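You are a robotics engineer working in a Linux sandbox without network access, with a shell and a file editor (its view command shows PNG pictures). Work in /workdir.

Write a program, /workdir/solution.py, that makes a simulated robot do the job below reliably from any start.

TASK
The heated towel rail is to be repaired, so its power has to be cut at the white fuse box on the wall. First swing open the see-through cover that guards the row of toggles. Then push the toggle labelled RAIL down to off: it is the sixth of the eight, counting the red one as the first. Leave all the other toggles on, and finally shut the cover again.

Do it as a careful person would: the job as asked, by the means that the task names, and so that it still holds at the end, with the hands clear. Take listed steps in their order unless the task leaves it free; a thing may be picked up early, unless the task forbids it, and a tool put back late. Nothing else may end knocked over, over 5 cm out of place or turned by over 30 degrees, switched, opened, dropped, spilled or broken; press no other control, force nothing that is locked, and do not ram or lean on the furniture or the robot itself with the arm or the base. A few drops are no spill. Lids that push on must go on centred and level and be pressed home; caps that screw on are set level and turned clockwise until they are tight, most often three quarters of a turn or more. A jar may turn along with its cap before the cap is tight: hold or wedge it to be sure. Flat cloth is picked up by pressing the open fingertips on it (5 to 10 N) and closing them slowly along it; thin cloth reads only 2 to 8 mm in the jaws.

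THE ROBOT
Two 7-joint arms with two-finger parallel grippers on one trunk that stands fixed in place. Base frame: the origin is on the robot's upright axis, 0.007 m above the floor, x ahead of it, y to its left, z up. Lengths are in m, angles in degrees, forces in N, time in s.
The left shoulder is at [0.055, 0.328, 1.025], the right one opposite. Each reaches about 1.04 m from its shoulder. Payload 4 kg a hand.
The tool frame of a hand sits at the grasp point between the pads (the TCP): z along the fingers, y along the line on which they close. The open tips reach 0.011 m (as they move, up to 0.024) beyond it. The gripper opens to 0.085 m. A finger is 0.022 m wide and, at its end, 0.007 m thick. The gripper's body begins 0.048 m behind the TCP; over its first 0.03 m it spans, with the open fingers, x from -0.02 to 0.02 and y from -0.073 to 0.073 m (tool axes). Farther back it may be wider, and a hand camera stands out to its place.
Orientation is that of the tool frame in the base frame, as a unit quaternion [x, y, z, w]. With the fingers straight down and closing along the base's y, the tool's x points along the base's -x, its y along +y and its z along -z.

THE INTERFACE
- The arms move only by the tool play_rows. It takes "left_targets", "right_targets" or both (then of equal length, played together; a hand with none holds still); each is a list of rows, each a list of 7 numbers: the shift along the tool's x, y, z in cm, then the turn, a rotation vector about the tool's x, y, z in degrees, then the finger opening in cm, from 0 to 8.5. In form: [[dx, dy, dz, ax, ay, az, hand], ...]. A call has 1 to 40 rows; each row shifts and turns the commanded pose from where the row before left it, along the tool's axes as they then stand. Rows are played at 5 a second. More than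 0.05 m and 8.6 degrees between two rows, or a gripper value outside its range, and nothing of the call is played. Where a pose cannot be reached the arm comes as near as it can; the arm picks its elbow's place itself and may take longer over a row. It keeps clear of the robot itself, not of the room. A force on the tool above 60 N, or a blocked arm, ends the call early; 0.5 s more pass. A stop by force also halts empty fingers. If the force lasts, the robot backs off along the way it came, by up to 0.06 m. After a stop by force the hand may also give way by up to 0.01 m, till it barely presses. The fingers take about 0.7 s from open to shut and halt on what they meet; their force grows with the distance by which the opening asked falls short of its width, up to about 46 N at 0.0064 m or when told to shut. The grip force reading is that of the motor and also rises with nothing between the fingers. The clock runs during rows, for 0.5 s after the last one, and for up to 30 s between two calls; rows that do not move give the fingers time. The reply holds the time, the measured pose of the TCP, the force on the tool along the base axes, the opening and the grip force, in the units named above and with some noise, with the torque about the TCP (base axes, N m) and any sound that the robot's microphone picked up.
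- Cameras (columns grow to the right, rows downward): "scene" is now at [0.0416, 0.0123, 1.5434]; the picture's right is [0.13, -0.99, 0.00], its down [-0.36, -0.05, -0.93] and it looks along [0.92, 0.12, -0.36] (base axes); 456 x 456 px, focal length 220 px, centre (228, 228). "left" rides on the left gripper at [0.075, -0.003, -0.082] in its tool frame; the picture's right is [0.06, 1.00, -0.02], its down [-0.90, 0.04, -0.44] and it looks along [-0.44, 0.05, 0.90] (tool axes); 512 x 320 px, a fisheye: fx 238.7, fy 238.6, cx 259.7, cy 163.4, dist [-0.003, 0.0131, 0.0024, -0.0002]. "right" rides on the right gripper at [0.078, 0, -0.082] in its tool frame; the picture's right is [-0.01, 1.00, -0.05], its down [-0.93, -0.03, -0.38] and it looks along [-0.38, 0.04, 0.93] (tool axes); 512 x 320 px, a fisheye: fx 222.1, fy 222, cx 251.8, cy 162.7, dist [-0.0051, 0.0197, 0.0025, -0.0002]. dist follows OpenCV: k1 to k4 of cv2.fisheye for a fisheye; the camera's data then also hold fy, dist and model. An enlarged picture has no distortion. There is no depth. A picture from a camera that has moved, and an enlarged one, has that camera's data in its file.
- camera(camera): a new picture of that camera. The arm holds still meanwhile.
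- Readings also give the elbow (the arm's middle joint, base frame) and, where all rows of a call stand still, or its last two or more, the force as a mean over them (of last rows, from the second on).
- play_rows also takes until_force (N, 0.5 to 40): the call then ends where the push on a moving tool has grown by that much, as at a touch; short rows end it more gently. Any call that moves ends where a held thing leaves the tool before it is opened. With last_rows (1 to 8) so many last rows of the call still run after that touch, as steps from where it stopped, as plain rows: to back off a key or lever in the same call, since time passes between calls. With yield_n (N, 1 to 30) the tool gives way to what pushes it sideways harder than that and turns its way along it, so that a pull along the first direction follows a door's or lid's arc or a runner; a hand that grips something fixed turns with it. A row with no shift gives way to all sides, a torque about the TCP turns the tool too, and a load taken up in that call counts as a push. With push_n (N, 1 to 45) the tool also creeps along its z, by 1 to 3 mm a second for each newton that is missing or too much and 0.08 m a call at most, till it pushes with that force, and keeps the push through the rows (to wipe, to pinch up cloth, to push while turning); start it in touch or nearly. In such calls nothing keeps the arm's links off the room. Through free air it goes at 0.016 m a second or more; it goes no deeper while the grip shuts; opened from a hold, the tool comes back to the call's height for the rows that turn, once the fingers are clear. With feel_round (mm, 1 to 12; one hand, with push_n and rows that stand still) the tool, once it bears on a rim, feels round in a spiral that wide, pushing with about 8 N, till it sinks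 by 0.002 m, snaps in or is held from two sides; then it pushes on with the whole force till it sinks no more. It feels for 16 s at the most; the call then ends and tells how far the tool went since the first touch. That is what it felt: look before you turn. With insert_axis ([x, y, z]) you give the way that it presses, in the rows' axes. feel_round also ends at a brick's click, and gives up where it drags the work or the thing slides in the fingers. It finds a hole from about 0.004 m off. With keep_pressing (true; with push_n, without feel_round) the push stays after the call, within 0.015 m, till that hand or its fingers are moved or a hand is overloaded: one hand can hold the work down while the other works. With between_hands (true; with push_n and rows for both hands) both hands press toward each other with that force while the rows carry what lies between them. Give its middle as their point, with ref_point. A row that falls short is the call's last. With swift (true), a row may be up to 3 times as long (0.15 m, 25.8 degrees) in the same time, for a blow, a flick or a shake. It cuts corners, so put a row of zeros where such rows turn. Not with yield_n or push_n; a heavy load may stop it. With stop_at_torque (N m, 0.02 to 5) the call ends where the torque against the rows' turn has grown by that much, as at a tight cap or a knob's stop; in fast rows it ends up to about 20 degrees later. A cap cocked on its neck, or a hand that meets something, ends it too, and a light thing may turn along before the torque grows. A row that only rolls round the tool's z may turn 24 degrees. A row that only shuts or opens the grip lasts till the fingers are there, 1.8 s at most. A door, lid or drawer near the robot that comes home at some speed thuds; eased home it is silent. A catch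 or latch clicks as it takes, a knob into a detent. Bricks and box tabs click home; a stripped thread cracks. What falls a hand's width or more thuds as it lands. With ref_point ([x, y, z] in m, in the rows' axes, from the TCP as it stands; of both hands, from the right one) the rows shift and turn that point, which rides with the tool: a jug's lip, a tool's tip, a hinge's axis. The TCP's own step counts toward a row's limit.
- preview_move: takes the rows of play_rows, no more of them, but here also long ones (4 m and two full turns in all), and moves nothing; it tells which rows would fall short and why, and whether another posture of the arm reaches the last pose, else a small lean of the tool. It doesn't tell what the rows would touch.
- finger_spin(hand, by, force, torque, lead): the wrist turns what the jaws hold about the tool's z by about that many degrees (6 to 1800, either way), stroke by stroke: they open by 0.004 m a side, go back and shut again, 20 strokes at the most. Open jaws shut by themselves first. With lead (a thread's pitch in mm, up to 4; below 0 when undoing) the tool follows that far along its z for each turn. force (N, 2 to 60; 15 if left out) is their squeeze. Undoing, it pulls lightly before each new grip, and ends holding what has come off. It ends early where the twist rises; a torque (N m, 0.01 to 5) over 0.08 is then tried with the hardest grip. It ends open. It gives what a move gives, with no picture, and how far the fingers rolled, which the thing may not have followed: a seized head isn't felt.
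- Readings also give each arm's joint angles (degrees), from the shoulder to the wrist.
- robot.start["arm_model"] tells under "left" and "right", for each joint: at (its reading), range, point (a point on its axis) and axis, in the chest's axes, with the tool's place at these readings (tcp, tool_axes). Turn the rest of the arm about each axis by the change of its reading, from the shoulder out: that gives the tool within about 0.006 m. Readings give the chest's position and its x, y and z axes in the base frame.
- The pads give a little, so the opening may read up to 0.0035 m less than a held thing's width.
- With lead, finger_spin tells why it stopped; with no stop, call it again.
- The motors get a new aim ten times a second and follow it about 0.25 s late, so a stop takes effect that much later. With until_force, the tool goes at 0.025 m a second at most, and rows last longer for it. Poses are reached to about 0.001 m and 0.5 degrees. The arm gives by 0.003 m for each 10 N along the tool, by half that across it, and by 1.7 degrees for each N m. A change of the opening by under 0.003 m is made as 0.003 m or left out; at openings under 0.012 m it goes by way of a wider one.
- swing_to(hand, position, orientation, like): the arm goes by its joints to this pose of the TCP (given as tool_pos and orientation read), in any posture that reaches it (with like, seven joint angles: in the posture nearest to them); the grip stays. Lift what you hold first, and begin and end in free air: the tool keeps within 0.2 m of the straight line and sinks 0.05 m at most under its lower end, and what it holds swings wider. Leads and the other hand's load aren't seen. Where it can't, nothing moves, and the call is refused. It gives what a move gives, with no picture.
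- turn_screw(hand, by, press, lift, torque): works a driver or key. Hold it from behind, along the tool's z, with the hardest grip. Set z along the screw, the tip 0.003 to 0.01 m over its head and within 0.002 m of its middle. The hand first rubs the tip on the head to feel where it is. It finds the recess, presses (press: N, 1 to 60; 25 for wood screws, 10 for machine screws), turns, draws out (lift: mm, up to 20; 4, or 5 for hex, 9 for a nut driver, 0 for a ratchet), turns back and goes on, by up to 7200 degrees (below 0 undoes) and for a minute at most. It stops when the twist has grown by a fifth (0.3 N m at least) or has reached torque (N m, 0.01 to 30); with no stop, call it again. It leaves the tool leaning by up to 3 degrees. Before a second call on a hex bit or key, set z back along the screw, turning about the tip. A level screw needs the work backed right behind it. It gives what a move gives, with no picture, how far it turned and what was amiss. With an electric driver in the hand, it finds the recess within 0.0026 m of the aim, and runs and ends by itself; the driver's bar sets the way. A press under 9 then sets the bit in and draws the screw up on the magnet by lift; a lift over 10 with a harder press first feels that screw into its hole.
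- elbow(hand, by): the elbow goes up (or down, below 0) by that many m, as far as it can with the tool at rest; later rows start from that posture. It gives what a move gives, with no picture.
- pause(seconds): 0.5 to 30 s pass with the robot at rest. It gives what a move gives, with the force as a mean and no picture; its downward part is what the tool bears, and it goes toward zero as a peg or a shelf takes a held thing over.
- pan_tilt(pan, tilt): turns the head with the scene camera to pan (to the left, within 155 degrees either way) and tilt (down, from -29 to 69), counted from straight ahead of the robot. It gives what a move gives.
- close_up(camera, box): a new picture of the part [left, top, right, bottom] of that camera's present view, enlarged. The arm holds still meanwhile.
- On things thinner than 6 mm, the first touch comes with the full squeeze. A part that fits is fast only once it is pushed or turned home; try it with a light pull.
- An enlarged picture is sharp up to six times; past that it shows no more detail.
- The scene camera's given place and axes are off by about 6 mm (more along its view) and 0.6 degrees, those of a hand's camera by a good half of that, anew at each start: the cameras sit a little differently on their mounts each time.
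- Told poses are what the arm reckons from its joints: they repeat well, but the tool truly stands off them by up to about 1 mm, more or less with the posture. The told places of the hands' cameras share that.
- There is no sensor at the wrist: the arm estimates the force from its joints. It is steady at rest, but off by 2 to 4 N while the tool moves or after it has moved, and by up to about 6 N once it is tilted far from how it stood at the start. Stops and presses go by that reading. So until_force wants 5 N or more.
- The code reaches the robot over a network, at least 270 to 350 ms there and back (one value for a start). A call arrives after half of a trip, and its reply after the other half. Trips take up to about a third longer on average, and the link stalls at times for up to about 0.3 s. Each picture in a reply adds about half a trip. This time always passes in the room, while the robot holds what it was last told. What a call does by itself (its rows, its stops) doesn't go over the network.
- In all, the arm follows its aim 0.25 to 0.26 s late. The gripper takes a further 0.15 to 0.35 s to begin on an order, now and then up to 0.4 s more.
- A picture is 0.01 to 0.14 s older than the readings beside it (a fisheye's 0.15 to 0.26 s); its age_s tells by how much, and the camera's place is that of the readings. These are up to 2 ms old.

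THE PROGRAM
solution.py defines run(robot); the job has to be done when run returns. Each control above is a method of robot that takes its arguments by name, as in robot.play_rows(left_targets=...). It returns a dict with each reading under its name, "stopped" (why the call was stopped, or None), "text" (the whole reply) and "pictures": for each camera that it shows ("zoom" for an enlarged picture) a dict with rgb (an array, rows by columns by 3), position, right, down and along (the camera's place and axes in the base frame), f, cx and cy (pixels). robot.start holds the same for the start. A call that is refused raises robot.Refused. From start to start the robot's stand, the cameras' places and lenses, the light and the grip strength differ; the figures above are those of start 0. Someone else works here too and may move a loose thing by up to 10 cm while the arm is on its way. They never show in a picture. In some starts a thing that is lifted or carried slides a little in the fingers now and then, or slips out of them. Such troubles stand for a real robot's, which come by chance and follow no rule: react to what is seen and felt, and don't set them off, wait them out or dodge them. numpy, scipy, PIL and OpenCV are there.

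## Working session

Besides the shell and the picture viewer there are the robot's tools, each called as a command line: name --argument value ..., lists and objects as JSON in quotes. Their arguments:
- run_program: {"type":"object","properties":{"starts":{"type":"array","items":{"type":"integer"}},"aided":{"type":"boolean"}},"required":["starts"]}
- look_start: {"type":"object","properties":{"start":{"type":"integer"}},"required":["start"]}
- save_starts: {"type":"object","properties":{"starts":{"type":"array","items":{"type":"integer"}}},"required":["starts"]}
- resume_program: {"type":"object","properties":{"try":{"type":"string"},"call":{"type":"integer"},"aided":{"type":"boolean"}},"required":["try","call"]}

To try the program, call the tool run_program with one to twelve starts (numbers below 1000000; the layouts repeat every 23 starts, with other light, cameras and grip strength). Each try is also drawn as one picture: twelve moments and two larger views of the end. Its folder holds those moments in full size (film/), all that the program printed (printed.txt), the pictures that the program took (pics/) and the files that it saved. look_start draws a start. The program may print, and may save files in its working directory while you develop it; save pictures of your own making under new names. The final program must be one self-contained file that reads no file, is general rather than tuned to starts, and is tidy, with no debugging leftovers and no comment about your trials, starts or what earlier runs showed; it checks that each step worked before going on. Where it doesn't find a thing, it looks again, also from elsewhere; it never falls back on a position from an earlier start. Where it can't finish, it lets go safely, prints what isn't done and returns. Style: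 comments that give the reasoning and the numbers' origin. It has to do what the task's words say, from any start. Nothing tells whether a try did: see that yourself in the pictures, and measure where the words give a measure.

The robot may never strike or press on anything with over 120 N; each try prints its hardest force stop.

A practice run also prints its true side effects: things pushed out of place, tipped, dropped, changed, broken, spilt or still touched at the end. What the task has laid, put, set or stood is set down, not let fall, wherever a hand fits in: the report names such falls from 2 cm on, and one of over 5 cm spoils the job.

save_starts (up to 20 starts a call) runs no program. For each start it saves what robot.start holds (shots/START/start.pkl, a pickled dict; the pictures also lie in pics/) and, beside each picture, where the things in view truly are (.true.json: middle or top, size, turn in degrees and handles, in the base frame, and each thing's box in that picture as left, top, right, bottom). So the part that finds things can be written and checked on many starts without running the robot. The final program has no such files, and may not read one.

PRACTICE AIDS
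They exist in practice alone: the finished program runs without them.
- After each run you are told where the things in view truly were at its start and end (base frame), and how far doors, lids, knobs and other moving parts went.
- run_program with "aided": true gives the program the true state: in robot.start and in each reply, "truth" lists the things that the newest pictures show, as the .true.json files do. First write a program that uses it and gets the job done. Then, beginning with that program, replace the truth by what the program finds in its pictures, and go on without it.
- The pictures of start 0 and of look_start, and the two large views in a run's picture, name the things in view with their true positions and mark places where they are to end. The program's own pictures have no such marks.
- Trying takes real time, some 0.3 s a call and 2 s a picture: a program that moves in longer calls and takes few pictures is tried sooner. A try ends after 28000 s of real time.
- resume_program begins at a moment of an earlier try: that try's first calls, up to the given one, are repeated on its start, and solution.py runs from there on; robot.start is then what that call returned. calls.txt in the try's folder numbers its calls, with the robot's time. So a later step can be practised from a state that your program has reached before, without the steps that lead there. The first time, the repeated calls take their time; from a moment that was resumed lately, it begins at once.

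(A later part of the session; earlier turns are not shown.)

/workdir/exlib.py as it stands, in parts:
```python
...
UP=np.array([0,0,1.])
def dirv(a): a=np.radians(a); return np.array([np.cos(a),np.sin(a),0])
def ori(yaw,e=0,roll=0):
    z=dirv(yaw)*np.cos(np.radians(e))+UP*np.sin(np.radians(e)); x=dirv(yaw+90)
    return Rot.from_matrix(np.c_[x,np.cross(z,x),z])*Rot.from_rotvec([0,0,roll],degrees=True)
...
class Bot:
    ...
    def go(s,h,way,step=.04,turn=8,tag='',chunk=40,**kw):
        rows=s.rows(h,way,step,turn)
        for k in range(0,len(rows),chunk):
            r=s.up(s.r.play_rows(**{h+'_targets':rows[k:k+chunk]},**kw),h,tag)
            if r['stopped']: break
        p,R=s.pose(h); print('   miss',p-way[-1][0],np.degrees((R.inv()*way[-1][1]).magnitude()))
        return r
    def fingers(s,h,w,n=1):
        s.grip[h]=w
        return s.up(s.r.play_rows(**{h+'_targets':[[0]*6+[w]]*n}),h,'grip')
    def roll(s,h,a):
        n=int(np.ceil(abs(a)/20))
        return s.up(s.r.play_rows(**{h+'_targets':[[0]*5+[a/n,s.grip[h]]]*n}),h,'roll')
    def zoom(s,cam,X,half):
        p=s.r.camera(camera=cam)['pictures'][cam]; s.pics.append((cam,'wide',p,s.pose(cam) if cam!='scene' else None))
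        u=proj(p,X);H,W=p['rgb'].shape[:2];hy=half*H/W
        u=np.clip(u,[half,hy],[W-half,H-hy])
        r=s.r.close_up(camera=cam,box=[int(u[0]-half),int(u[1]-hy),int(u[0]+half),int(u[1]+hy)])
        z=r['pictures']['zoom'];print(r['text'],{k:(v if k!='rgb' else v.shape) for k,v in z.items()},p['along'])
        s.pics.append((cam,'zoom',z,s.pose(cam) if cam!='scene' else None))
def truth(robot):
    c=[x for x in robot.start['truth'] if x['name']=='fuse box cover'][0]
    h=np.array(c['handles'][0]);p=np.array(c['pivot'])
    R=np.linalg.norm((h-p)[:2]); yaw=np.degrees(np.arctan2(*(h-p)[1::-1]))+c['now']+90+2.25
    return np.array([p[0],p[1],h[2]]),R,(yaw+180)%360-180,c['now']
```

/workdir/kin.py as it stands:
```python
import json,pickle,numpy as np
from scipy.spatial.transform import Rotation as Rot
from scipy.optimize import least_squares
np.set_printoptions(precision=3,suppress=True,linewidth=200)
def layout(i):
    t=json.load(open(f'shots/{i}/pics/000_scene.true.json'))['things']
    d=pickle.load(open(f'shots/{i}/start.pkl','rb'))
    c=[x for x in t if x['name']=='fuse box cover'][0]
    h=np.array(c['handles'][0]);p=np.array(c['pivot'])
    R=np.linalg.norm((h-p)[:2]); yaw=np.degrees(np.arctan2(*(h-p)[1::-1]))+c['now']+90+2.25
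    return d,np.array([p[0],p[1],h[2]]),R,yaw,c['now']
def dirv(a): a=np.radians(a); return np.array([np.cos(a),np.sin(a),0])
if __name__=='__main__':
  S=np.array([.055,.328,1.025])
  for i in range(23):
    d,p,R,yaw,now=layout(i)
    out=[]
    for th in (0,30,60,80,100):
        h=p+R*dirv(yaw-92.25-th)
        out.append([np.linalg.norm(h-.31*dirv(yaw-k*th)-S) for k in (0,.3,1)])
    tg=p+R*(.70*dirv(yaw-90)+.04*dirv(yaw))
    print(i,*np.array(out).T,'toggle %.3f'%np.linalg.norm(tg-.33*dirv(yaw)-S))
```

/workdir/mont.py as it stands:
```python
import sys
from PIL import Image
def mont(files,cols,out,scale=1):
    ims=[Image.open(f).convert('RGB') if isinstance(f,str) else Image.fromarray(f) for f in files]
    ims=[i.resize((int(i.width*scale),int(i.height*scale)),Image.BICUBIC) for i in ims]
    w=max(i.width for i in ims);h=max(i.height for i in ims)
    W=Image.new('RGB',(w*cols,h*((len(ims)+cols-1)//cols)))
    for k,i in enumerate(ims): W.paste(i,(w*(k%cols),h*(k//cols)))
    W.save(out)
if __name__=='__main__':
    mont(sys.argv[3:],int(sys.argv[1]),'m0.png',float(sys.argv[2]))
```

run_program --starts '[1,6]' --aided true

```text
start 1: the program ran to its end; ended at 30 s after 29 calls; force stops 0; side effects: none; picture: runs/004_start1/film.png
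truly, at the start (base frame, m): fuse box cover middle [0.915, -0.041, 1.368], turned to 0.0 degrees (shut 0.0, open 110.0); key safe door middle [0.617, -0.318, 1.272], turned to 0.0 degrees (shut 0.0, open 110.0); key safe right wheel middle [0.568, -0.361, 1.395], turned to 0.0 degrees (shut 0.0, open 324.0); key safe middle wheel middle [0.616, -0.314, 1.395], turned to 0.0 degrees (shut 0.0, open 324.0); key safe left wheel middle [0.664, -0.268, 1.395], turned to 0.0 degrees (shut 0.0, open 324.0)
truly, at the end (base frame, m): fuse box cover middle [0.915, -0.041, 1.368], turned to 0.0 degrees (shut 0.0, open 110.0); towel rail breaker middle [0.878, -0.094, 1.358], slid to 0.0134 (shut 0.0, open 0.013); laundry breaker middle [0.911, -0.062, 1.358], slid to 0.0134 (shut 0.0, open 0.013); bench sockets breaker middle [0.944, -0.031, 1.358], slid to 0.0134 (shut 0.0, open 0.013); lights breaker middle [0.977, 0.001, 1.358], slid to 0.0134 (shut 0.0, open 0.013); store sockets breaker middle [0.845, -0.126, 1.358], slid to 0.0134 (shut 0.0, open 0.013); rcd switch middle [1.01, 0.033, 1.358], slid to 0.0134 (shut 0.0, open 0.013); rcd test button middle [1.015, 0.028, 1.416], slid to -0.0 (shut 0.0, open 0.003); main switch middle [1.043, 0.065, 1.358], slid to 0.0134 (shut 0.0, open 0.013); key safe door middle [0.617, -0.318, 1.272], turned to 0.0 degrees (shut 0.0, open 110.0); key safe right wheel middle [0.568, -0.361, 1.395], turned to 0.0 degrees (shut 0.0, open 324.0); key safe middle wheel middle [0.616, -0.314, 1.395], turned to 0.0 degrees (shut 0.0, open 324.0); key safe left wheel middle [0.664, -0.268, 1.395], turned to 0.0 degrees (shut 0.0, open 324.0)
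truly, parts that move: fuse box cover turns from 0 (shut) to 110 (open) degrees: 0 at the start, 0 to 0 on the way, 0 at the end; key safe door turns from 0 (shut) to 110 (open) degrees: 0 at the start, 0 to 0 on the way, 0 at the end; key safe right wheel turns from 0 (shut) to 324 (open) degrees: 0 at the start, 0 to 0 on the way, 0 at the end; key safe middle wheel turns from 0 (shut) to 324 (open) degrees: 0 at the start, 0 to 0 on the way, 0 at the end; key safe left wheel turns from 0 (shut) to 324 (open) degrees: 0 at the start, 0 to 0 on the way, 0 at the end; towel rail breaker slides from 0 (shut) to 13 (open) mm: 13.4 at the start, 13.4 to 13.4 on the way, 13.4 at the end; laundry breaker slides from 0 (shut) to 13 (open) mm: 13.4 at the start, 13.4 to 13.4 on the way, 13.4 at the end; bench sockets breaker slides from 0 (shut) to 13 (open) mm: 13.4 at the start, 13.4 to 13.4 on the way, 13.4 at the end
8226, 0.2288, 1.2813]), 'right': array([-0.1665,  0.2617,  0.9507]), 'down': array([-0.8892, -0.4567, -0.03  ]), 'along': array([ 0.4263, -0.8503,  0.3087]), 'f': 239.6, 'cx': 260.1, 'cy': 220.5, 'age_s': 0.178, 'rgb': (512, 512, 3)} [ 0.4263 -0.8504  0.3086]
2.51 times; it has an f, cx and cy of its own {'position': array([0.8226, 0.2288, 1.2812]), 'right': array([-0.1664,  0.2618,  0.9507]), 'down': array([-0.8891, -0.4567, -0.03  ]), 'along': array([ 0.4263, -0.8503,  0.3087]), 'f': 566.0, 'cx': 276.8, 'cy': -84.3, 'age_s': 0.193, 'rgb': (512, 512, 3)} [ 0.4263 -0.8503  0.3087]
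 left t 21.6 [0.8004, 0.0692, 1.2685] F [6.1, 0.5, 5.2] M [0.44, 0.11, -0.37] w 0.0852 q [10.8, 55.3, -7.5, 78.5, 15.7, -88.6, -37.3] el [0.4001, 0.2711, 1.2649] None [0.0, 0.0134] ["left joints allow a turn about the tool's z of: [300.0, -360.0]"]
   miss [-0.0002 -0.0015  0.0005] 0.24019389596608043
1.07 times; it has an f, cx and cy of its own {'position': array([0.7288, 0.1591, 1.2634]), 'right': array([-0.7438, -0.5052,  0.4377]), 'down': array([-0.0465, -0.6142, -0.7878]), 'along': array([ 0.6669, -0.6062,  0.4333]), 'f': 240.2, 'cx': 262.5, 'cy': 222.1, 'age_s': 0.165, 'rgb': (512, 512, 3)} [ 0.6668 -0.6061  0.4336]
1.81 times; it has an f, cx and cy of its own {'position': array([0.7288, 0.159 , 1.2635]), 'right': array([-0.7439, -0.5051,  0.4376]), 'down': array([-0.0464, -0.6143, -0.7878]), 'along': array([ 0.6668, -0.6063,  0.4334]), 'f': 408.7, 'cx': -81.5, 'cy': 42.1, 'age_s': 0.192, 'rgb': (512, 512, 3)} [ 0.6668 -0.6062  0.4334]
 left t 27.4 [0.7825, 0.0894, 1.3316] F [6.6, -0.3, 3.4] M [0.43, 0.53, -0.34] w 0.0852 q [-24.7, 34.3, -60.2, 81.4, 3.0, -10.0, -113.6] el [0.2681, 0.435, 1.375] None [0.0, 0.0134] ["left joints allow a turn about the tool's z of: [360.0, -210.0]"]
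   miss [-0.0004  0.0003 -0.0005] 0.22311841570568902
1.07 times; it has an f, cx and cy of its own {'position': array([0.7435, 0.1775, 1.2693]), 'right': array([0.4559, 0.6837, 0.5698]), 'down': array([-0.579 , -0.2584,  0.7733]), 'along': array([ 0.676 , -0.6825,  0.278 ]), 'f': 240.1, 'cx': 264.7, 'cy': 221.1, 'age_s': 0.165, 'rgb': (512, 512, 3)} [ 0.676  -0.6825  0.278 ]
1.85 times; it has an f, cx and cy of its own {'position': array([0.7435, 0.1775, 1.2694]), 'right': array([0.4557, 0.6837, 0.57  ]), 'down': array([-0.5791, -0.2586,  0.7732]), 'along': array([ 0.676 , -0.6825,  0.2781]), 'f': 416.3, 'cx': 570.3, 'cy': -17.5, 'age_s': 0.177, 'rgb': (512, 512, 3)} [ 0.676  -0.6825  0.2781]

start 6: the program ran to its end; ended at 33 s after 29 calls; force stops 0; side effects: none; picture: runs/004_start6/film.png
truly, at the start (base frame, m): fuse box cover middle [0.846, 0.073, 1.392], turned to 0.0 degrees (shut 0.0, open 110.0); key safe door middle [0.584, -0.246, 1.295], turned to 0.0 degrees (shut 0.0, open 110.0); key safe right wheel middle [0.54, -0.295, 1.419], turned to 0.0 degrees (shut 0.0, open 324.0); key safe middle wheel middle [0.582, -0.242, 1.419], turned to 0.0 degrees (shut 0.0, open 324.0); key safe left wheel middle [0.624, -0.189, 1.419], turned to 0.0 degrees (shut 0.0, open 324.0)
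truly, at the end (base frame, m): fuse box cover middle [0.846, 0.073, 1.392], turned to 0.0 degrees (shut 0.0, open 110.0); towel rail breaker middle [0.815, 0.014, 1.381], slid to 0.0135 (shut 0.0, open 0.014); laundry breaker middle [0.844, 0.051, 1.381], slid to 0.0135 (shut 0.0, open 0.014); bench sockets breaker middle [0.872, 0.087, 1.381], slid to 0.0135 (shut 0.0, open 0.014); lights breaker middle [0.901, 0.123, 1.381], slid to 0.0135 (shut 0.0, open 0.014); store sockets breaker middle [0.786, -0.022, 1.381], slid to 0.0135 (shut 0.0, open 0.014); rcd switch middle [0.93, 0.16, 1.381], slid to 0.0135 (shut 0.0, open 0.014); rcd test button middle [0.936, 0.155, 1.44], slid to -0.0 (shut 0.0, open 0.003); main switch middle [0.959, 0.196, 1.381], slid to 0.0135 (shut 0.0, open 0.014); key safe door middle [0.584, -0.246, 1.295], turned to 0.0 degrees (shut 0.0, open 110.0); key safe right wheel middle [0.54, -0.295, 1.419], turned to 0.0 degrees (shut 0.0, open 324.0); key safe middle wheel middle [0.582, -0.242, 1.419], turned to 0.0 degrees (shut 0.0, open 324.0); key safe left wheel middle [0.624, -0.189, 1.419], turned to 0.0 degrees (shut 0.0, open 324.0)
truly, parts that move: fuse box cover turns from 0 (shut) to 110 (open) degrees: 0 at the start, 0 to 0 on the way, 0 at the end; key safe door turns from 0 (shut) to 110 (open) degrees: 0 at the start, 0 to 0 on the way, 0 at the end; key safe right wheel turns from 0 (shut) to 324 (open) degrees: 0 at the start, 0 to 0 on the way, 0 at the end; key safe middle wheel turns from 0 (shut) to 324 (open) degrees: 0 at the start, 0 to 0 on the way, 0 at the end; key safe left wheel turns from 0 (shut) to 324 (open) degrees: 0 at the start, 0 to 0 on the way, 0 at the end; towel rail breaker slides from 0 (shut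) to 14 (open) mm: 13.5 at the start, 13.5 to 13.5 on the way, 13.5 at the end; laundry breaker slides from 0 (shut) to 14 (open) mm: 13.5 at the start, 13.5 to 13.5 on the way, 13.5 at the end; bench sockets breaker slides from 0 (shut) to 14 (open) mm: 13.5 at the start, 13.5 to 13.5 on the way, 13.5 at the end
77, 0.3221, 1.2992]), 'right': array([-0.2925,  0.1123,  0.9497]), 'down': array([-0.8619, -0.4611, -0.2109]), 'along': array([ 0.4141, -0.8802,  0.2317]), 'f': 228.4, 'cx': 219.0, 'cy': 292.0, 'age_s': 0.184, 'rgb': (512, 512, 3)} [ 0.4138 -0.8804  0.2314]
2.61 times; it has an f, cx and cy of its own {'position': array([0.7178, 0.3221, 1.2992]), 'right': array([-0.2925,  0.1124,  0.9496]), 'down': array([-0.8619, -0.4611, -0.2109]), 'along': array([ 0.4142, -0.8801,  0.2318]), 'f': 567.0, 'cx': 168.5, 'cy': -24.0, 'age_s': 0.176, 'rgb': (512, 512, 3)} [ 0.4142 -0.8801  0.2318]
 left t 24.6 [0.7171, 0.1679, 1.2919] F [-1.6, 4.5, -0.9] M [0.34, 0.02, -0.56] w 0.0851 q [9.8, 42.8, 0.7, 103.1, 9.6, -101.7, -38.5] el [0.3429, 0.287, 1.3329] None [0.0, 0.0135] ["left joints allow a turn about the tool's z of: [360.0, -320.0]"]
   miss [ 0.0002 -0.0002 -0.0001] 0.27332744096108336
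1.05 times; it has an f, cx and cy of its own {'position': array([0.6401, 0.2474, 1.2818]), 'right': array([-0.6217, -0.7055,  0.3401]), 'down': array([ 0.0098, -0.4413, -0.8973]), 'along': array([ 0.7832, -0.5546,  0.2813]), 'f': 228.6, 'cx': 221.3, 'cy': 291.1, 'age_s': 0.189, 'rgb': (512, 512, 3)} [ 0.7833 -0.5543  0.2816]
1.76 times; it has an f, cx and cy of its own {'position': array([0.64  , 0.2474, 1.282 ]), 'right': array([-0.6218, -0.7055,  0.3401]), 'down': array([ 0.0099, -0.4414, -0.8973]), 'along': array([ 0.7831, -0.5546,  0.2815]), 'f': 382.3, 'cx': -118.2, 'cy': 180.5, 'age_s': 0.164, 'rgb': (512, 512, 3)} [ 0.7831 -0.5546  0.2814]
 left t 30.6 [0.6972, 0.1844, 1.3563] F [-2.0, 4.4, -2.0] M [-0.12, -0.21, -0.77] w 0.0851 q [-47.4, 16.0, -64.7, 97.5, 28.0, -14.4, -152.7] el [0.1279, 0.4182, 1.431] None [0.0, 0.0135] ["left joints allow a turn about the tool's z of: [360.0, -200.0]"]
   miss [0.0002 0.0004 0.0002] 0.14498240660414197
1.05 times; it has an f, cx and cy of its own {'position': array([0.6431, 0.2586, 1.293 ]), 'right': array([0.3174, 0.6485, 0.6918]), 'down': array([-0.6973, -0.3348,  0.6338]), 'along': array([ 0.6427, -0.6836,  0.346 ]), 'f': 228.9, 'cx': 219.1, 'cy': 290.2, 'age_s': 0.16, 'rgb': (512, 512, 3)} [ 0.6429 -0.6834  0.3461]
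2.34 times; it has an f, cx and cy of its own {'position': array([0.6431, 0.2585, 1.2931]), 'right': array([0.3173, 0.6484, 0.692 ]), 'down': array([-0.6974, -0.3349,  0.6336]), 'along': array([ 0.6426, -0.6837,  0.346 ]), 'f': 509.4, 'cx': 504.1, 'cy': 19.1, 'age_s': 0.178, 'rgb': (512, 512, 3)} [ 0.6427 -0.6837  0.346 ]
```

```bash
cd /workdir; grep -v times runs/004_start1/printed.txt | cut -c1-420; grep " left t" runs/004_start6/printed.txt | cut -c1-220; ls runs/004_start1 ; python3 mont.py 4 0.9 runs/004_start1/pics/*zoom.png $(ls runs/004_start1/pics/*left.png | tail -1)
```

```text
roll left t 2.9 [0.3741, 0.3351, 1.1295] F [0.4, 0.5, -0.4] M [-0.04, 0.15, 0.04] w 0.0852 q [-111.1, -5.2, -100.7, 89.7, -4.9, 89.3, -79.4] el [0.0639, 0.2838, 1.4429] None [0.0, 0.0134] ["left joints allow a turn about the tool's z of: [250.0, -150.0]"]
clock: 2.9
left_tool_pos: [0.3741, 0.3351, 1.1295]
left_orientation: [0.708, 0.706, 0.001, -0.001]
left_force: [0.4, 0.5, -0.4]
left_moment: [-0.04, 0.15, 0.04]
left_grip_width: 0.0852
left_gripper_force: 0.1
left_joint angles: [-111.1, -5.2, -100.7, 89.7, -4.9, 89.3, -79.4]
left_elbow: [0.0639, 0.2838, 1.4429]
right_tool_pos: [0.3734, -0.3349, 1.1291]
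right_orientation: [-0.004, 1.0, -0.001, 0.0]
right_force: [0.2, 0.3, -0.1]
right_moment: [-0.05, -0.03, -0.03]
right_grip_width: 0.0852
right_gripper_force: 0.1
right_joint angles: [87.2, 13.7, 108.5, 93.0, -12.9, 91.4, -158.0]
right_elbow: [0.0791, -0.225, 1.432]
left joints allow a turn about the tool's z of: [250.0, -150.0]
chest position: [-0.0, -0.0001, 1.0249]
chest axes: [[1.0, 0.0001, 0.0], [-0.0001, 1.0, 0.0], [0.0, 0.0, 1.0]]
head pan, tilt: [10.5, 14.6] []
{'stopped': None, 'text': 'every row is in reach', 'every row is in reach': '', 'truth': [{'name': 'fuse box cover', 'centre': [0.915, -0.041, 1.368], 'handles': [[0.773, -0.154, 1.368]], 'moves': 'turns', 'axis': [0.0, 0.0, -1.0], 'pivot': [1.063, 0.104, 1.24], 'now': 0.0, 'shut_open': [0.0, 110.0]}, {'name': 'towel rail breaker', 'centre': [0.878, -0.094, 1.358], 'handles': [[0.877, -0.094, 1.358]], 'moves': 'slide
 left t 7.6 [0.7382, 0.1136, 1.3306] F [4.9, 0.8, 4.0] M [0.29, 0.52, -0.3] w 0.0852 q [-11.9, 22.5, -37.4, 99.1, -0.2, -37.9, -76.1] el [0.213, 0.3691, 1.415] None [0.0, 0.0134] ["left joints allow a turn about the tool's z of: [360.0, -260.0]"]
   miss [-0.0004  0.0003  0.0021] 0.4161952651115196
 left t 12.2 [0.7469, -0.0091, 1.3048] F [6.3, 1.8, 3.0] M [0.08, 0.01, 0.09] w 0.0852 q [32.4, 42.7, -20.9, 76.3, -44.1, -77.2, -34.6] el [0.3027, 0.183, 1.3349] None [0.0, 0.0134] ["left joints allow a turn about the tool's z of: [220.0, -230.0]"]
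   miss [-0.0002  0.0017 -0.001 ] 0.4029105190491471
 left t 16.9 [0.8255, 0.1173, 1.3059] F [5.7, -1.8, 4.4] M [0.33, 0.32, -0.16] w 0.0852 q [-13.3, 43.1, -28.5, 77.5, 50.0, -50.5, -117.3] el [0.3361, 0.4009, 1.3342] None [0.0, 0.0134] ["left joints allow a turn about the tool's z of: [360.0, -280.0]"]
   miss [0.0004 0.0003 0.0001] 0.3098405238658419
 left t 21.6 [0.8004, 0.0692, 1.2685] F [6.1, 0.5, 5.2] M [0.44, 0.11, -0.37] w 0.0852 q [10.8, 55.3, -7.5, 78.5, 15.7, -88.6, -37.3] el [0.4001, 0.2711, 1.2649] None [0.0, 0.0134] ["left joints allow a turn about the tool's z of: [300.0, -360.0]"]
   miss [-0.0002 -0.0015  0.0005] 0.24019389596608043
 left t 27.4 [0.7825, 0.0894, 1.3316] F [6.6, -0.3, 3.4] M [0.43, 0.53, -0.34] w 0.0852 q [-24.7, 34.3, -60.2, 81.4, 3.0, -10.0, -113.6] el [0.2681, 0.435, 1.375] None [0.0, 0.0134] ["left joints allow a turn about the tool's z of: [360.0, -210.0]"]
   miss [-0.0004  0.0003 -0.0005] 0.22311841570568902
roll left t 6.1 [0.373, 0.3353, 1.1297] F [1.4, -0.5, -2.6] M [0.08, 0.3, 0.04] w 0.0851 q [37.4, -1.6, 37.9, 92.4, 0.8, 88.6, -89.7] el [0.058, 0.3399, 1.4459] None [0.0, 0.0135] ["left joints allow a turn about the too
 left t 10.7 [0.6511, 0.2006, 1.3513] F [-1.3, 5.0, -1.1] M [0.18, 0.06, -0.96] w 0.0851 q [-11.9, 4.1, -24.0, 114.2, 3.0, -37.8, -90.9] el [0.086, 0.3412, 1.4451] None [0.0, 0.0135] ["left joints allow a turn about the 
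 left t 15.0 [0.6746, 0.0807, 1.3295] F [-1.7, 4.4, 0.6] M [0.02, 0.15, -1.11] w 0.0851 q [36.1, 30.3, -13.1, 92.2, -53.9, -83.2, -37.1] el [0.2339, 0.2101, 1.3889] None [0.0, 0.0135] ["left joints allow a turn about the
 left t 19.8 [0.7354, 0.2165, 1.3296] F [-1.6, 3.6, -0.2] M [0.17, 0.08, -0.63] w 0.0851 q [-15.1, 25.9, -12.1, 99.6, 42.7, -63.5, -121.0] el [0.2351, 0.383, 1.4041] None [0.0, 0.0135] ["left joints allow a turn about th
 left t 24.6 [0.7171, 0.1679, 1.2919] F [-1.6, 4.5, -0.9] M [0.34, 0.02, -0.56] w 0.0851 q [9.8, 42.8, 0.7, 103.1, 9.6, -101.7, -38.5] el [0.3429, 0.287, 1.3329] None [0.0, 0.0135] ["left joints allow a turn about the to
 left t 30.6 [0.6972, 0.1844, 1.3563] F [-2.0, 4.4, -2.0] M [-0.12, -0.21, -0.77] w 0.0851 q [-47.4, 16.0, -64.7, 97.5, 28.0, -14.4, -152.7] el [0.1279, 0.4182, 1.431] None [0.0, 0.0135] ["left joints allow a turn about 
calls.txt
film
film.png
pics
pics.pkl
printed.txt
solution.py
```

View /workdir/m0.png

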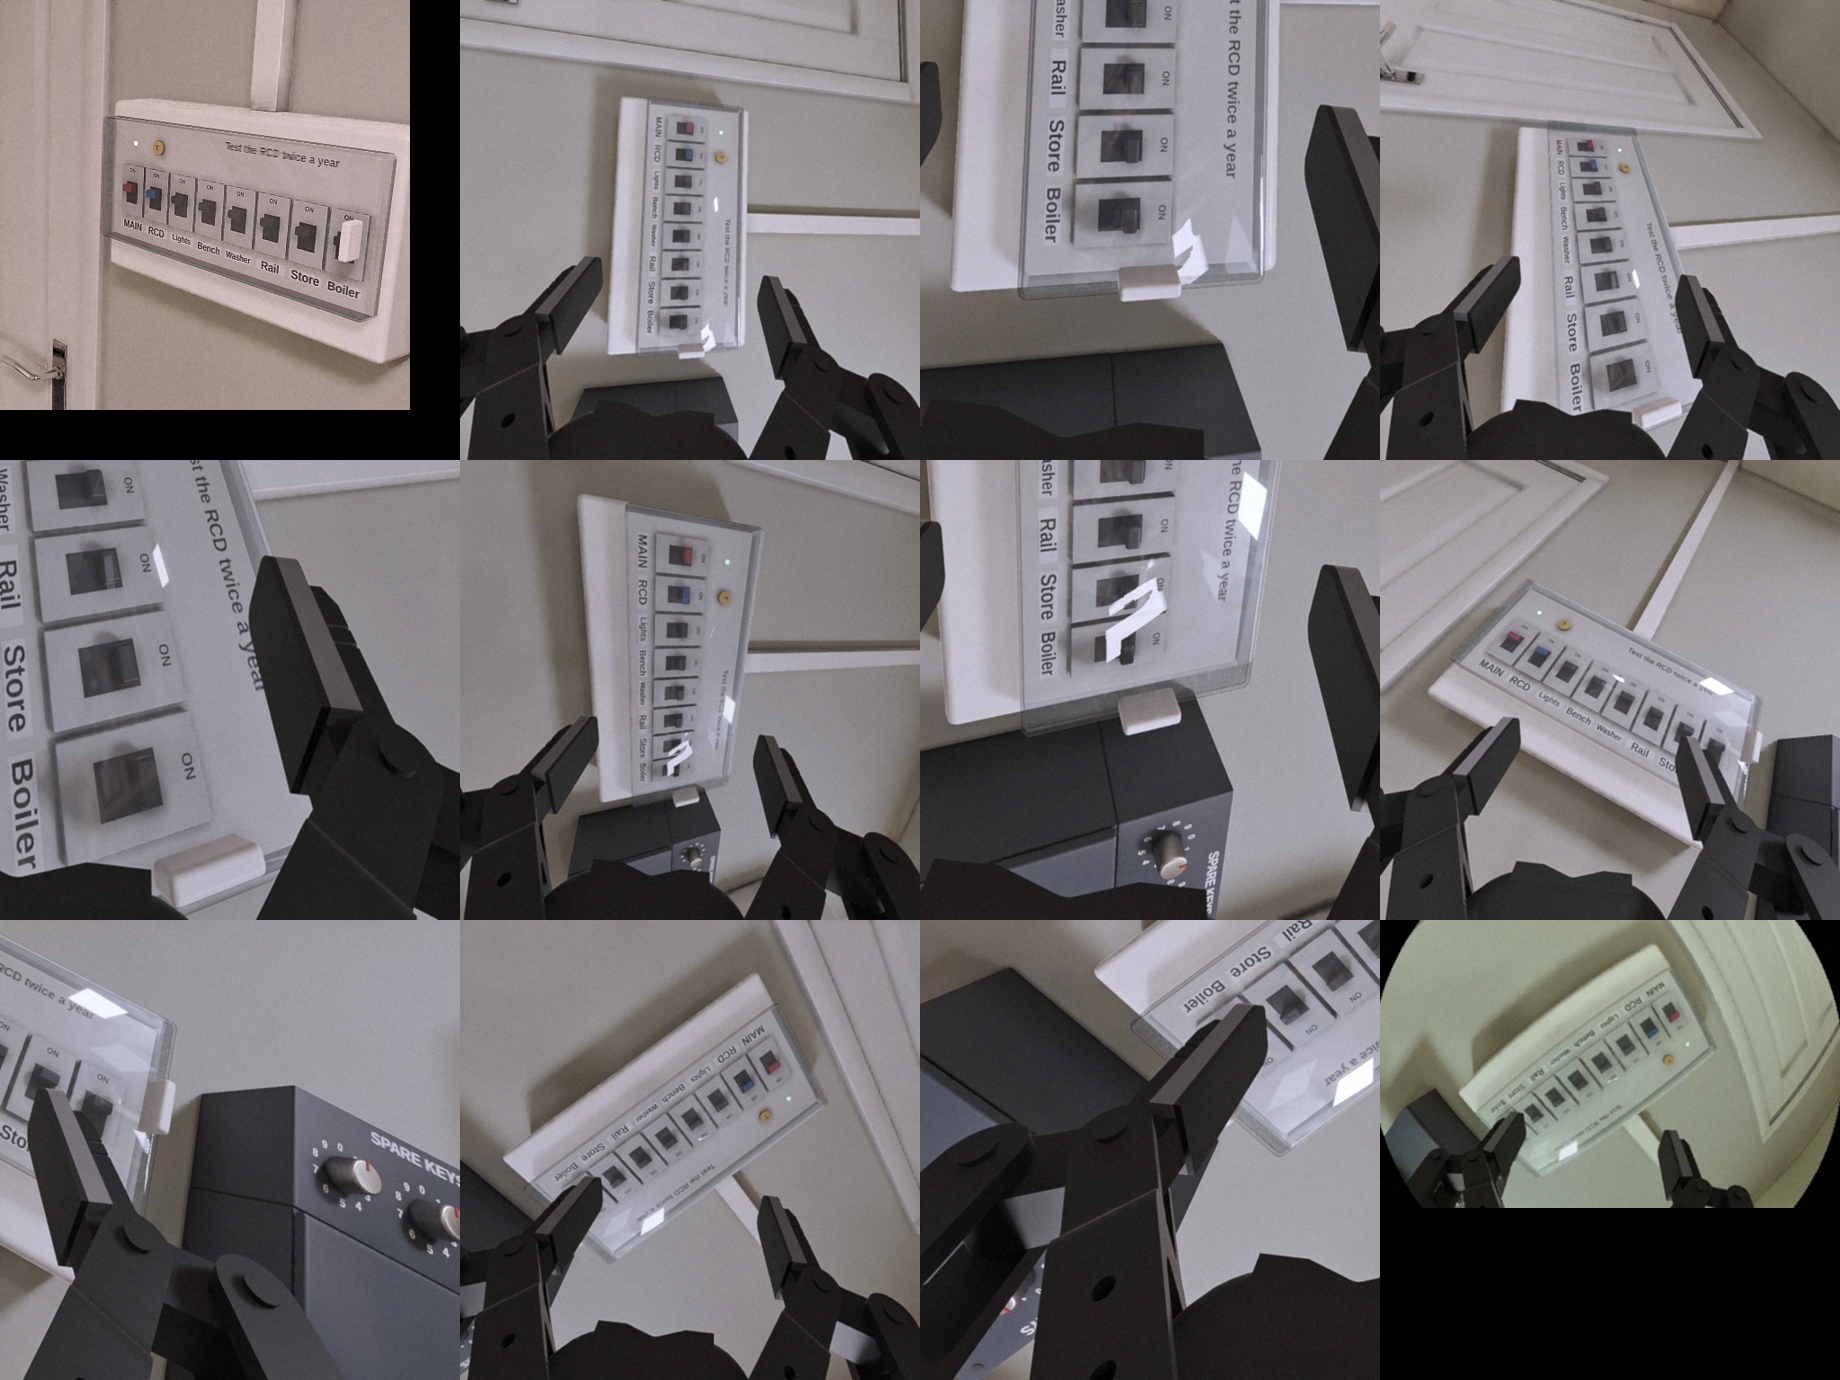

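```bash
cd /workdir; cat > t2.py <<'E'
from exlib import *
import cv2
pics,(P,R,yaw,now)=pickle.load(open('runs/004_start1/pics.pkl','rb'))
s=R/.4055
Z=[p for c,k,p,_ in pics if k=='zoom']
def W(X): X=np.asarray(X)*s/1000; return P+X[...,:1]*dirv(yaw-90)-X[...,1:2]*dirv(yaw)+X[...,2:]*UP
def pj(p,X):
    d=X-p['position']; z=d@p['along']; return np.stack([p['cx']+p['f']*(d@p['right'])/z-.5,p['cy']+p['f']*(d@p['down'])/z-.5],-1)
out=[]
for p in (Z[0],Z[1],Z[5]):
    u,z=np.meshgrid(np.arange(-40,480,1/3),np.arange(110,-110,-1/3))
    m=pj(p,W(np.stack([u,u*0-23,z],-1))).astype('f')
    im=cv2.remap(p['rgb'],m,None,cv2.INTER_CUBIC)
    for a in range(-40,480,20):
        cv2.line(im,((a+40)*3,0),((a+40)*3,12),(255,0,0)); cv2.putText(im,str(a),((a+40)*3-10,25),0,.4,(255,0,0))
    for a in range(-100,110,20):
        cv2.line(im,(0,(110-a)*3),(12,(110-a)*3),(255,0,0)); cv2.putText(im,str(a),(15,(110-a)*3+4),0,.4,(255,0,0))
    out.append(im)
cv2.imwrite('m0.png',np.vstack(out[::2])[...,::-1])
E
python3 t2.py
```

```text
(no output)
```

View /workdir/m0.png

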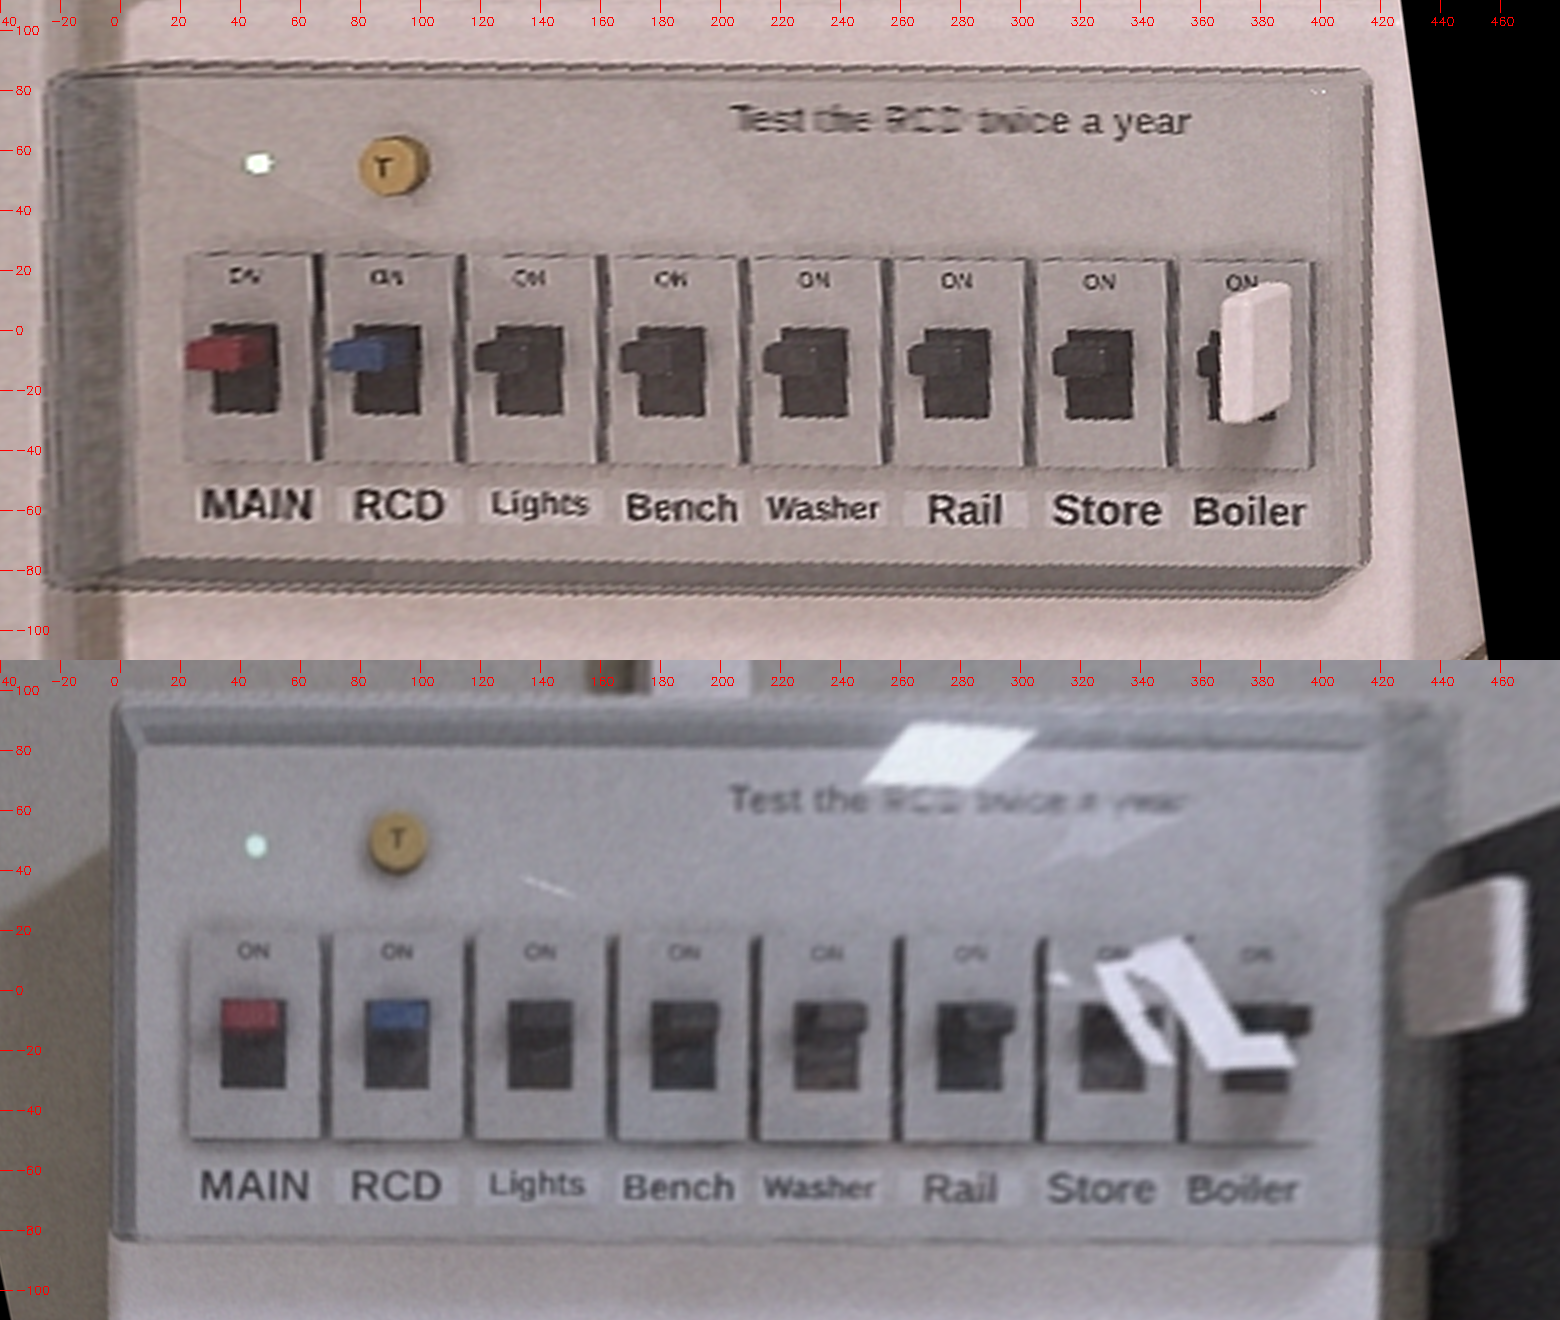

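```bash
cd /workdir; cat > t1.py <<'E'
from kin import *
UP=np.array([0,0,1.])
for i in range(23):
  d,p,R,yaw,now=layout(i); s=R/.4055
  out=[]
  for sg in (1,-1):
    S=np.array([.06,.33*sg,1.025])
    for e,lm in ((0,95),(0,105),(10,105),(15,105)):
      ok=[]
      for th in range(0,111):
        h=p+s*(.405*dirv(yaw-90-th)-.0185*dirv(yaw-th))
        for y in range(-20,56,1):
          z=dirv(yaw+y)*np.cos(np.radians(e))+UP*np.sin(np.radians(e))
          if y+th<=lm and np.linalg.norm(h-.3205*z-S)<.722: ok.append(th);break
      out.append('%3d-%3d'%(ok[0],ok[-1]) if ok else '   -   ')
    out.append('|')
  print('%2d'%i,*out)
E
python3 t1.py
cat exlib.py > solution.py; cat >> solution.py <<'E'
def run(robot):
    b=Bot(robot); P,R,yaw,now=truth(robot); s=R/.4055
    mid=P+R*.5*dirv(yaw-90)
    h='left'
    q=b.s[h+'_joint angles']
    b.grip[h]=6.5
    r=b.roll(h,90 if q[6]<0 else -270)
    def pose(th,y,back=0):
        O=ori(yaw+y); c=P+s*.405*dirv(yaw-90-th)-.0185*dirv(yaw-th)
        return c-O.apply([0,0,.011+back]),O
    b.go(h,[pose(now,15,.08)])
    b.go(h,[pose(now,15)],step=.01)
    b.zoom(h,pose(now,15,-.011)[0],60)
    b.fingers(h,0)
    b.zoom(h,pose(now,15,-.011)[0],60)
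    for th in (now+1,now+2,now+4): b.go(h,[pose(th,15)],step=.002,tag=th)
    a=now+4
    for e in (30,60,85):
        b.go(h,[pose(th,15) for th in np.linspace(a,e,13)[1:]],tag=e); a=e
        b.zoom(h,pose(a,15,-.011)[0],60)
    b.fingers(h,6.5)
    b.go(h,[pose(a,15,.06)],step=.02)
    b.zoom('scene',mid,90)
    b.grip[h]=0
    O=ori(yaw+15)
    def tp(n,z): return P+s*(.283*dirv(yaw-90)+.023*dirv(yaw)-.0108*UP)-n*dirv(yaw)+z*UP-O.apply([0,0,.024]),O
    b.go(h,[tp(.3,.02),tp(.06,.02)])
    b.zoom(h,tp(0,0)[0]+O.apply([0,0,.024]),60)
    b.go(h,[tp(.012,.02)],step=.01)
    b.go(h,[tp(-.006,.02)],step=.001,until_force=6,tag='touch')
    b.go(h,[tp(.006,.02)],step=.003)
    b.zoom(h,tp(0,0)[0]+O.apply([0,0,.024]),60)
    for z in np.arange(.016,-.006,-.002): b.go(h,[tp(.006,z)],step=.001,tag='%.3f'%z)
    b.zoom(h,tp(0,0)[0]+O.apply([0,0,.024]),60)
    b.go(h,[tp(.006,.004),tp(.06,.02)],step=.01)
    b.zoom(h,tp(0,0)[0]+O.apply([0,0,.024]),60)
    b.grip[h]=6.5
    b.go(h,[tp(.45,.02),pose(a,15,.06)])
    a=[x['now'] for x in b.s['truth'] if x['name']=='fuse box cover'][0]
    b.go(h,[pose(a,15)],step=.01)
    b.fingers(h,0)
    for e in (60,30,4,2,1,0,-.5,-1):
        b.go(h,[pose(th,15) for th in np.linspace(a,e,13 if a-e>5 else 4)[1:]],tag=e); a=e
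    b.zoom(h,pose(a,15,-.011)[0],60)
    b.fingers(h,6.5)
    b.go(h,[pose(a,15,.1)],step=.02)
    pickle.dump((b.pics,(P,R,yaw,now)),open('pics.pkl','wb'))
    print('.\n'*1500)
E
```

```text
 0   0- 98   0-103   0-105   0-106 |   0- 54   0- 58   0- 60   0- 61 |
 1   0- 94   0- 99   0-101   0-102 |   0- 54   0- 59   0- 61   0- 61 |
 2  14- 88  14- 92   7- 96   5- 97 |   0- 52   0- 56   0- 60   0- 61 |
 3   0- 98   0-102   0-104   0-104 |   0- 61   0- 66   0- 68   0- 68 |
 4   0- 87   0- 91   0- 94   0- 95 |   0- 47   0- 51   0- 54   0- 56 |
 5   0-101   0-106   0-108   0-108 |   0- 59   0- 63   0- 65   0- 66 |
 6   0-100   0-105   0-107   0-108 |   0- 53   0- 58   0- 60   0- 61 |
 7   4- 91   4- 95   0- 98   0- 99 |   0- 54   0- 58   0- 62   0- 63 |
 8   0- 86   0- 90   0- 94   0- 95 |   0- 49   0- 53   0- 56   0- 57 |
 9  14- 96  14-100   9-103   7-105 |   0- 60   0- 64   0- 68   0- 69 |
10   0- 92   0- 96   0- 98   0- 99 |   0- 52   0- 56   0- 59   0- 59 |
11  22- 97  22-101  16-105  14-106 |   0- 62   0- 66   0- 70   0- 71 |
12   0- 87   0- 91   0- 95   0- 96 |   0- 44   0- 48   0- 52   0- 53 |
13   0- 96   0-100   0-102   0-103 |   0- 59   0- 63   0- 65   0- 66 |
14  11- 89  11- 93   6- 96   4- 98 |   0- 54   0- 58   0- 61   0- 63 |
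15   0-102   0-107   0-109   0-110 |   0- 56   0- 60   0- 62   0- 63 |
16   0- 83   0- 88   0- 92   0- 94 |    -       -       -       -    |
17   0- 86   0- 90   0- 94   0- 96 |    -       -       -       -    |
18   0-110   0-110   0-110   0-110 |   0- 74   0- 78   0- 80   0- 81 |
19   7- 85   7- 89   1- 92   0- 93 |   0- 49   0- 53   0- 57   0- 58 |
20   0- 91   0- 95   0- 99   0-100 |   0- 47   0- 51   0- 54   0- 55 |
21   9- 83   9- 87   3- 91   1- 92 |   0- 48   0- 52   0- 56   0- 57 |
22   0- 90   0- 94   0- 97   0- 99 |   0- 45   0- 49   0- 53   0- 54 |
```

run_program --starts '[6]' --aided true

```text
start 6: the program ran to its end; ended at 118 s after 63 calls; force stops 0; side effects: none; picture: runs/005_start6/film.png
truly, at the start (base frame, m): fuse box cover middle [0.846, 0.073, 1.392], turned to 0.0 degrees (shut 0.0, open 110.0); key safe door middle [0.584, -0.246, 1.295], turned to 0.0 degrees (shut 0.0, open 110.0); key safe right wheel middle [0.54, -0.295, 1.419], turned to 0.0 degrees (shut 0.0, open 324.0); key safe middle wheel middle [0.582, -0.242, 1.419], turned to 0.0 degrees (shut 0.0, open 324.0); key safe left wheel middle [0.624, -0.189, 1.419], turned to 0.0 degrees (shut 0.0, open 324.0)
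truly, at the end (base frame, m): fuse box cover middle [0.846, 0.073, 1.392], turned to 0.0 degrees (shut 0.0, open 110.0); towel rail breaker middle [0.815, 0.014, 1.368], slid to -0.0 (shut 0.0, open 0.014); boiler breaker middle [0.757, -0.058, 1.381], slid to 0.0135 (shut 0.0, open 0.014); store sockets breaker middle [0.786, -0.022, 1.381], slid to 0.0135 (shut 0.0, open 0.014); key safe left wheel middle [0.624, -0.189, 1.419], turned to 0.0 degrees (shut 0.0, open 324.0); key safe middle wheel middle [0.582, -0.242, 1.419], turned to 0.0 degrees (shut 0.0, open 324.0); laundry breaker middle [0.844, 0.051, 1.381], slid to 0.0135 (shut 0.0, open 0.014); key safe door middle [0.584, -0.246, 1.295], turned to 0.0 degrees (shut 0.0, open 110.0); bench sockets breaker middle [0.872, 0.087, 1.381], slid to 0.0135 (shut 0.0, open 0.014); key safe right wheel middle [0.54, -0.295, 1.419], turned to 0.0 degrees (shut 0.0, open 324.0)
truly, parts that move: fuse box cover turns from 0 (shut) to 110 (open) degrees: 0 at the start, 0 to 85.9 on the way, 0 at the end; key safe door turns from 0 (shut) to 110 (open) degrees: 0 at the start, 0 to 0 on the way, 0 at the end; key safe right wheel turns from 0 (shut) to 324 (open) degrees: 0 at the start, 0 to 0 on the way, 0 at the end; key safe middle wheel turns from 0 (shut) to 324 (open) degrees: 0 at the start, 0 to 0 on the way, 0 at the end; key safe left wheel turns from 0 (shut) to 324 (open) degrees: 0 at the start, 0 to 0 on the way, 0 at the end; towel rail breaker slides from 0 (shut) to 14 (open) mm: 13.5 at the start, -0 to 13.5 on the way, -0 at the end; boiler breaker slides from 0 (shut) to 14 (open) mm: 13.5 at the start, 13.5 to 13.5 on the way, 13.5 at the end; store sockets breaker slides from 0 (shut) to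 14 (open) mm: 13.5 at the start, 13.5 to 13.5 on the way, 13.5 at the end

.
.
.
.
.
.
.
.
.
.
.
.
.
.
.
.
.
.
.
.
.
.
.
.
.
.
.
.
.
.
.
.
.
.
.
.
.
.
.
.
.
.
.
.
.
.
.
.
.
.
.
.
.
.
.
.
.
.
.
.
.
.
.
.
.
.
.
.
.
.
.
.
.
.
.
.
.
.
.
.
.
.
.
.
.
.
.
.
.
.
.
.
.
.
.
.
.
.
.
.
.
.
.
.
.
.
.
.
.
.
.
.
.
.
.
.
.
.
.
.
.
.
.
.
.
.
.
.
.
.
.
.
.
.
.
.
.
.
.
.
.
.
.
.
.
.
.
.
.
.
.
.
.
.
.
.
.
.
.
.
.
.
.
.
.
.
.
.
.
.
.
.
.
.
.
.
.
.
.
.
.
.
.
.
.
.
.
.
.
.
.
.
.
.
.
.
.
.
.
.
.
.
.
.
.
.
.
.
.
.
.
.
.
.
.
.
.
.
.
.
.
.
.
.
.
.
.
.
.
.
.
.
.
.
.
.
.
.
.
.
.
.
.
.
.
.
.
.
.
.
.
.
.
.
.
.
.
.
.
.
.
.
.
.
.
.
.
.
.
.
.
.
.
.
.
.
.
.
.
.
.
.
.
.
.
.
.
.
.
.
.
.
.
.
.
.
.
.
.
.
.
.
.
.
.
.
.
.
.
.
.
.
.
.
.
.
.
.
.
.
.
.
.
.
.
.
.
.
.
.
.
.
.
.
.
.
.
.
.
.
.
.
.
.
.
.
.
.
.
.
.
.
.
.
.
.
.
.
.
.
.
.
.
.
.
.
.
.
.
.
.
.
.
.
.
.
.
.
.
.
.
.
.
.
.
.
.
.
.
.
.
.
.
.
.
.
.
.
.
.
.
.
.
.
.
.
.
.
.
.
.
.
.
.
.
.
.
.
.
.
.
.
.
.
.
.
.
.
.
.
.
.
.
.
.
.
.
.
.
.
.
.
.
.
.
.
.
.
.
.
.
.
.
.
.
.
.
.
.
.
.
.
.
.
.
.
.
.
.
.
.
.
.
.
.
.
.
.
.
.
.
.
.
.
.
.
.
.
.
.
.
.
.
.
.
.
.
.
.
.
.
.
.
.
.
.
.
.
.
.
.
.
.
.
.
.
.
.
.
.
.
.
.
.
.
.
.
.
.
.
.
.
.
.
.
.
.
.
.
.
.
.
.
.
.
.
.
.
.
.
.
.
.
.
.
.
.
.
.
.
.
.
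.
.
.
.
.
.
.
.
.
.
.
.
.
.
.
.
.
.
.
.
.
.
.
.
.
.
.
.
.
.
.
.
.
.
.
.
.
.
.
.
.
.
.
.
.
.
.
.
.
.
.
.
.
.
.
.
.
.
.
.
.
.
.
.
.
.
.
.
.
.
.
.
.
.
.
.
.
.
.
.
.
.
.
.
.
.
.
.
.
.
.
.
.
.
.
.
.
.
.
.
.
.
.
.
.
.
.
.
.
.
.
.
.
.
.
.
.
.
.
.
.
.
.
.
.
.
.
.
.
.
.
.
.
.
.
.
.
.
.
.
.
.
.
.
.
.
.
.
.
.
.
.
.
.
.
.
.
.
.
.
.
.
.
.
.
.
.
.
.
.
.
.
.
.
.
.
.
.
.
.
.
.
.
.
.
.
.
.
.
.
.
.
.
.
.
.
.
.
.
.
.
.
.
.
.
.
.
.
.
.
.
.
.
.
.
.
.
.
.
.
.
.
.
.
.
.
.
.
.
.
.
.
.
.
.
.
.
.
.
.
.
.
.
.
.
.
.
.
.
.
.
.
.
.
.
.
.
.
.
.
.
.
.
.
.
.
.
.
.
.
.
.
.
.
.
.
.
.
.
.
.
.
.
.
.
.
.
.
.
.
.
.
.
.
.
.
.
.
.
.
.
.
.
.
.
.
.
.
.
.
.
.
.
.
.
.
.
.
.
.
.
.
.
.
.
.
.
.
.
.
.
.
.
.
.
.
.
.
.
.
.
.
.
.
.
.
.
.
.
.
.
.
.
.
.
.
.
.
.
.
.
.
.
.
.
.
.
.
.
.
.
.
.
.
.
.
.
.
.
.
.
.
.
.
.
.
.
.
.
.
.
.
.
.
.
.
.
.
.
.
.
.
.
.
.
.
.
.
.
.
.
.
.
.
.
.
.
.
.
.
.
.
.
.
.
.
.
.
.
.
.
.
.
.
.
.
.
.
.
.
.
.
.
.
.
.
.
.
.
.
.
.
.
.
.
.
.
.
.
.
.
.
.
.
.
.
.
.
.
.
.
.
.
.
.
.
.
.
.
.
.
.
.
.
.
.
.
.
.
.
.
.
.
.
.
.
.
.
.
.
.
.
.
.
.
.
.
.
.
.
.
.
.
.
.
.
.
.
.
.
.
.
.
.
.
.
.
.
.
.
.
.
.
.
.
.
.
.
.
.
.
.
.
.
.
.
.
.
.
.
.
.
.
.
.
.
.
.
.
.
.
.
.
.
.
.
.
.
.
.
.
.
.
.
.
.
.
.
.
.
.
.
.
.
.
.
.
.
.
.
.
.
.
.
.
.
.
.
.
.
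.
.
.
.
.
.
.
.
.
.
.
.
.
.
.
.
.
.
.
.
.
.
.
.
.
.
.
.
.
.
.
.
.
.
.
.
.
.
.
.
.
.
.
.
.
.
.
.
.
.
.
.
.
.
.
.
.
.
.
.
.
.
.
.
.
.
.
.
.
.
.
.
.
.
.
.
.
.
.
.
.
.
.
.
.
.
.
```

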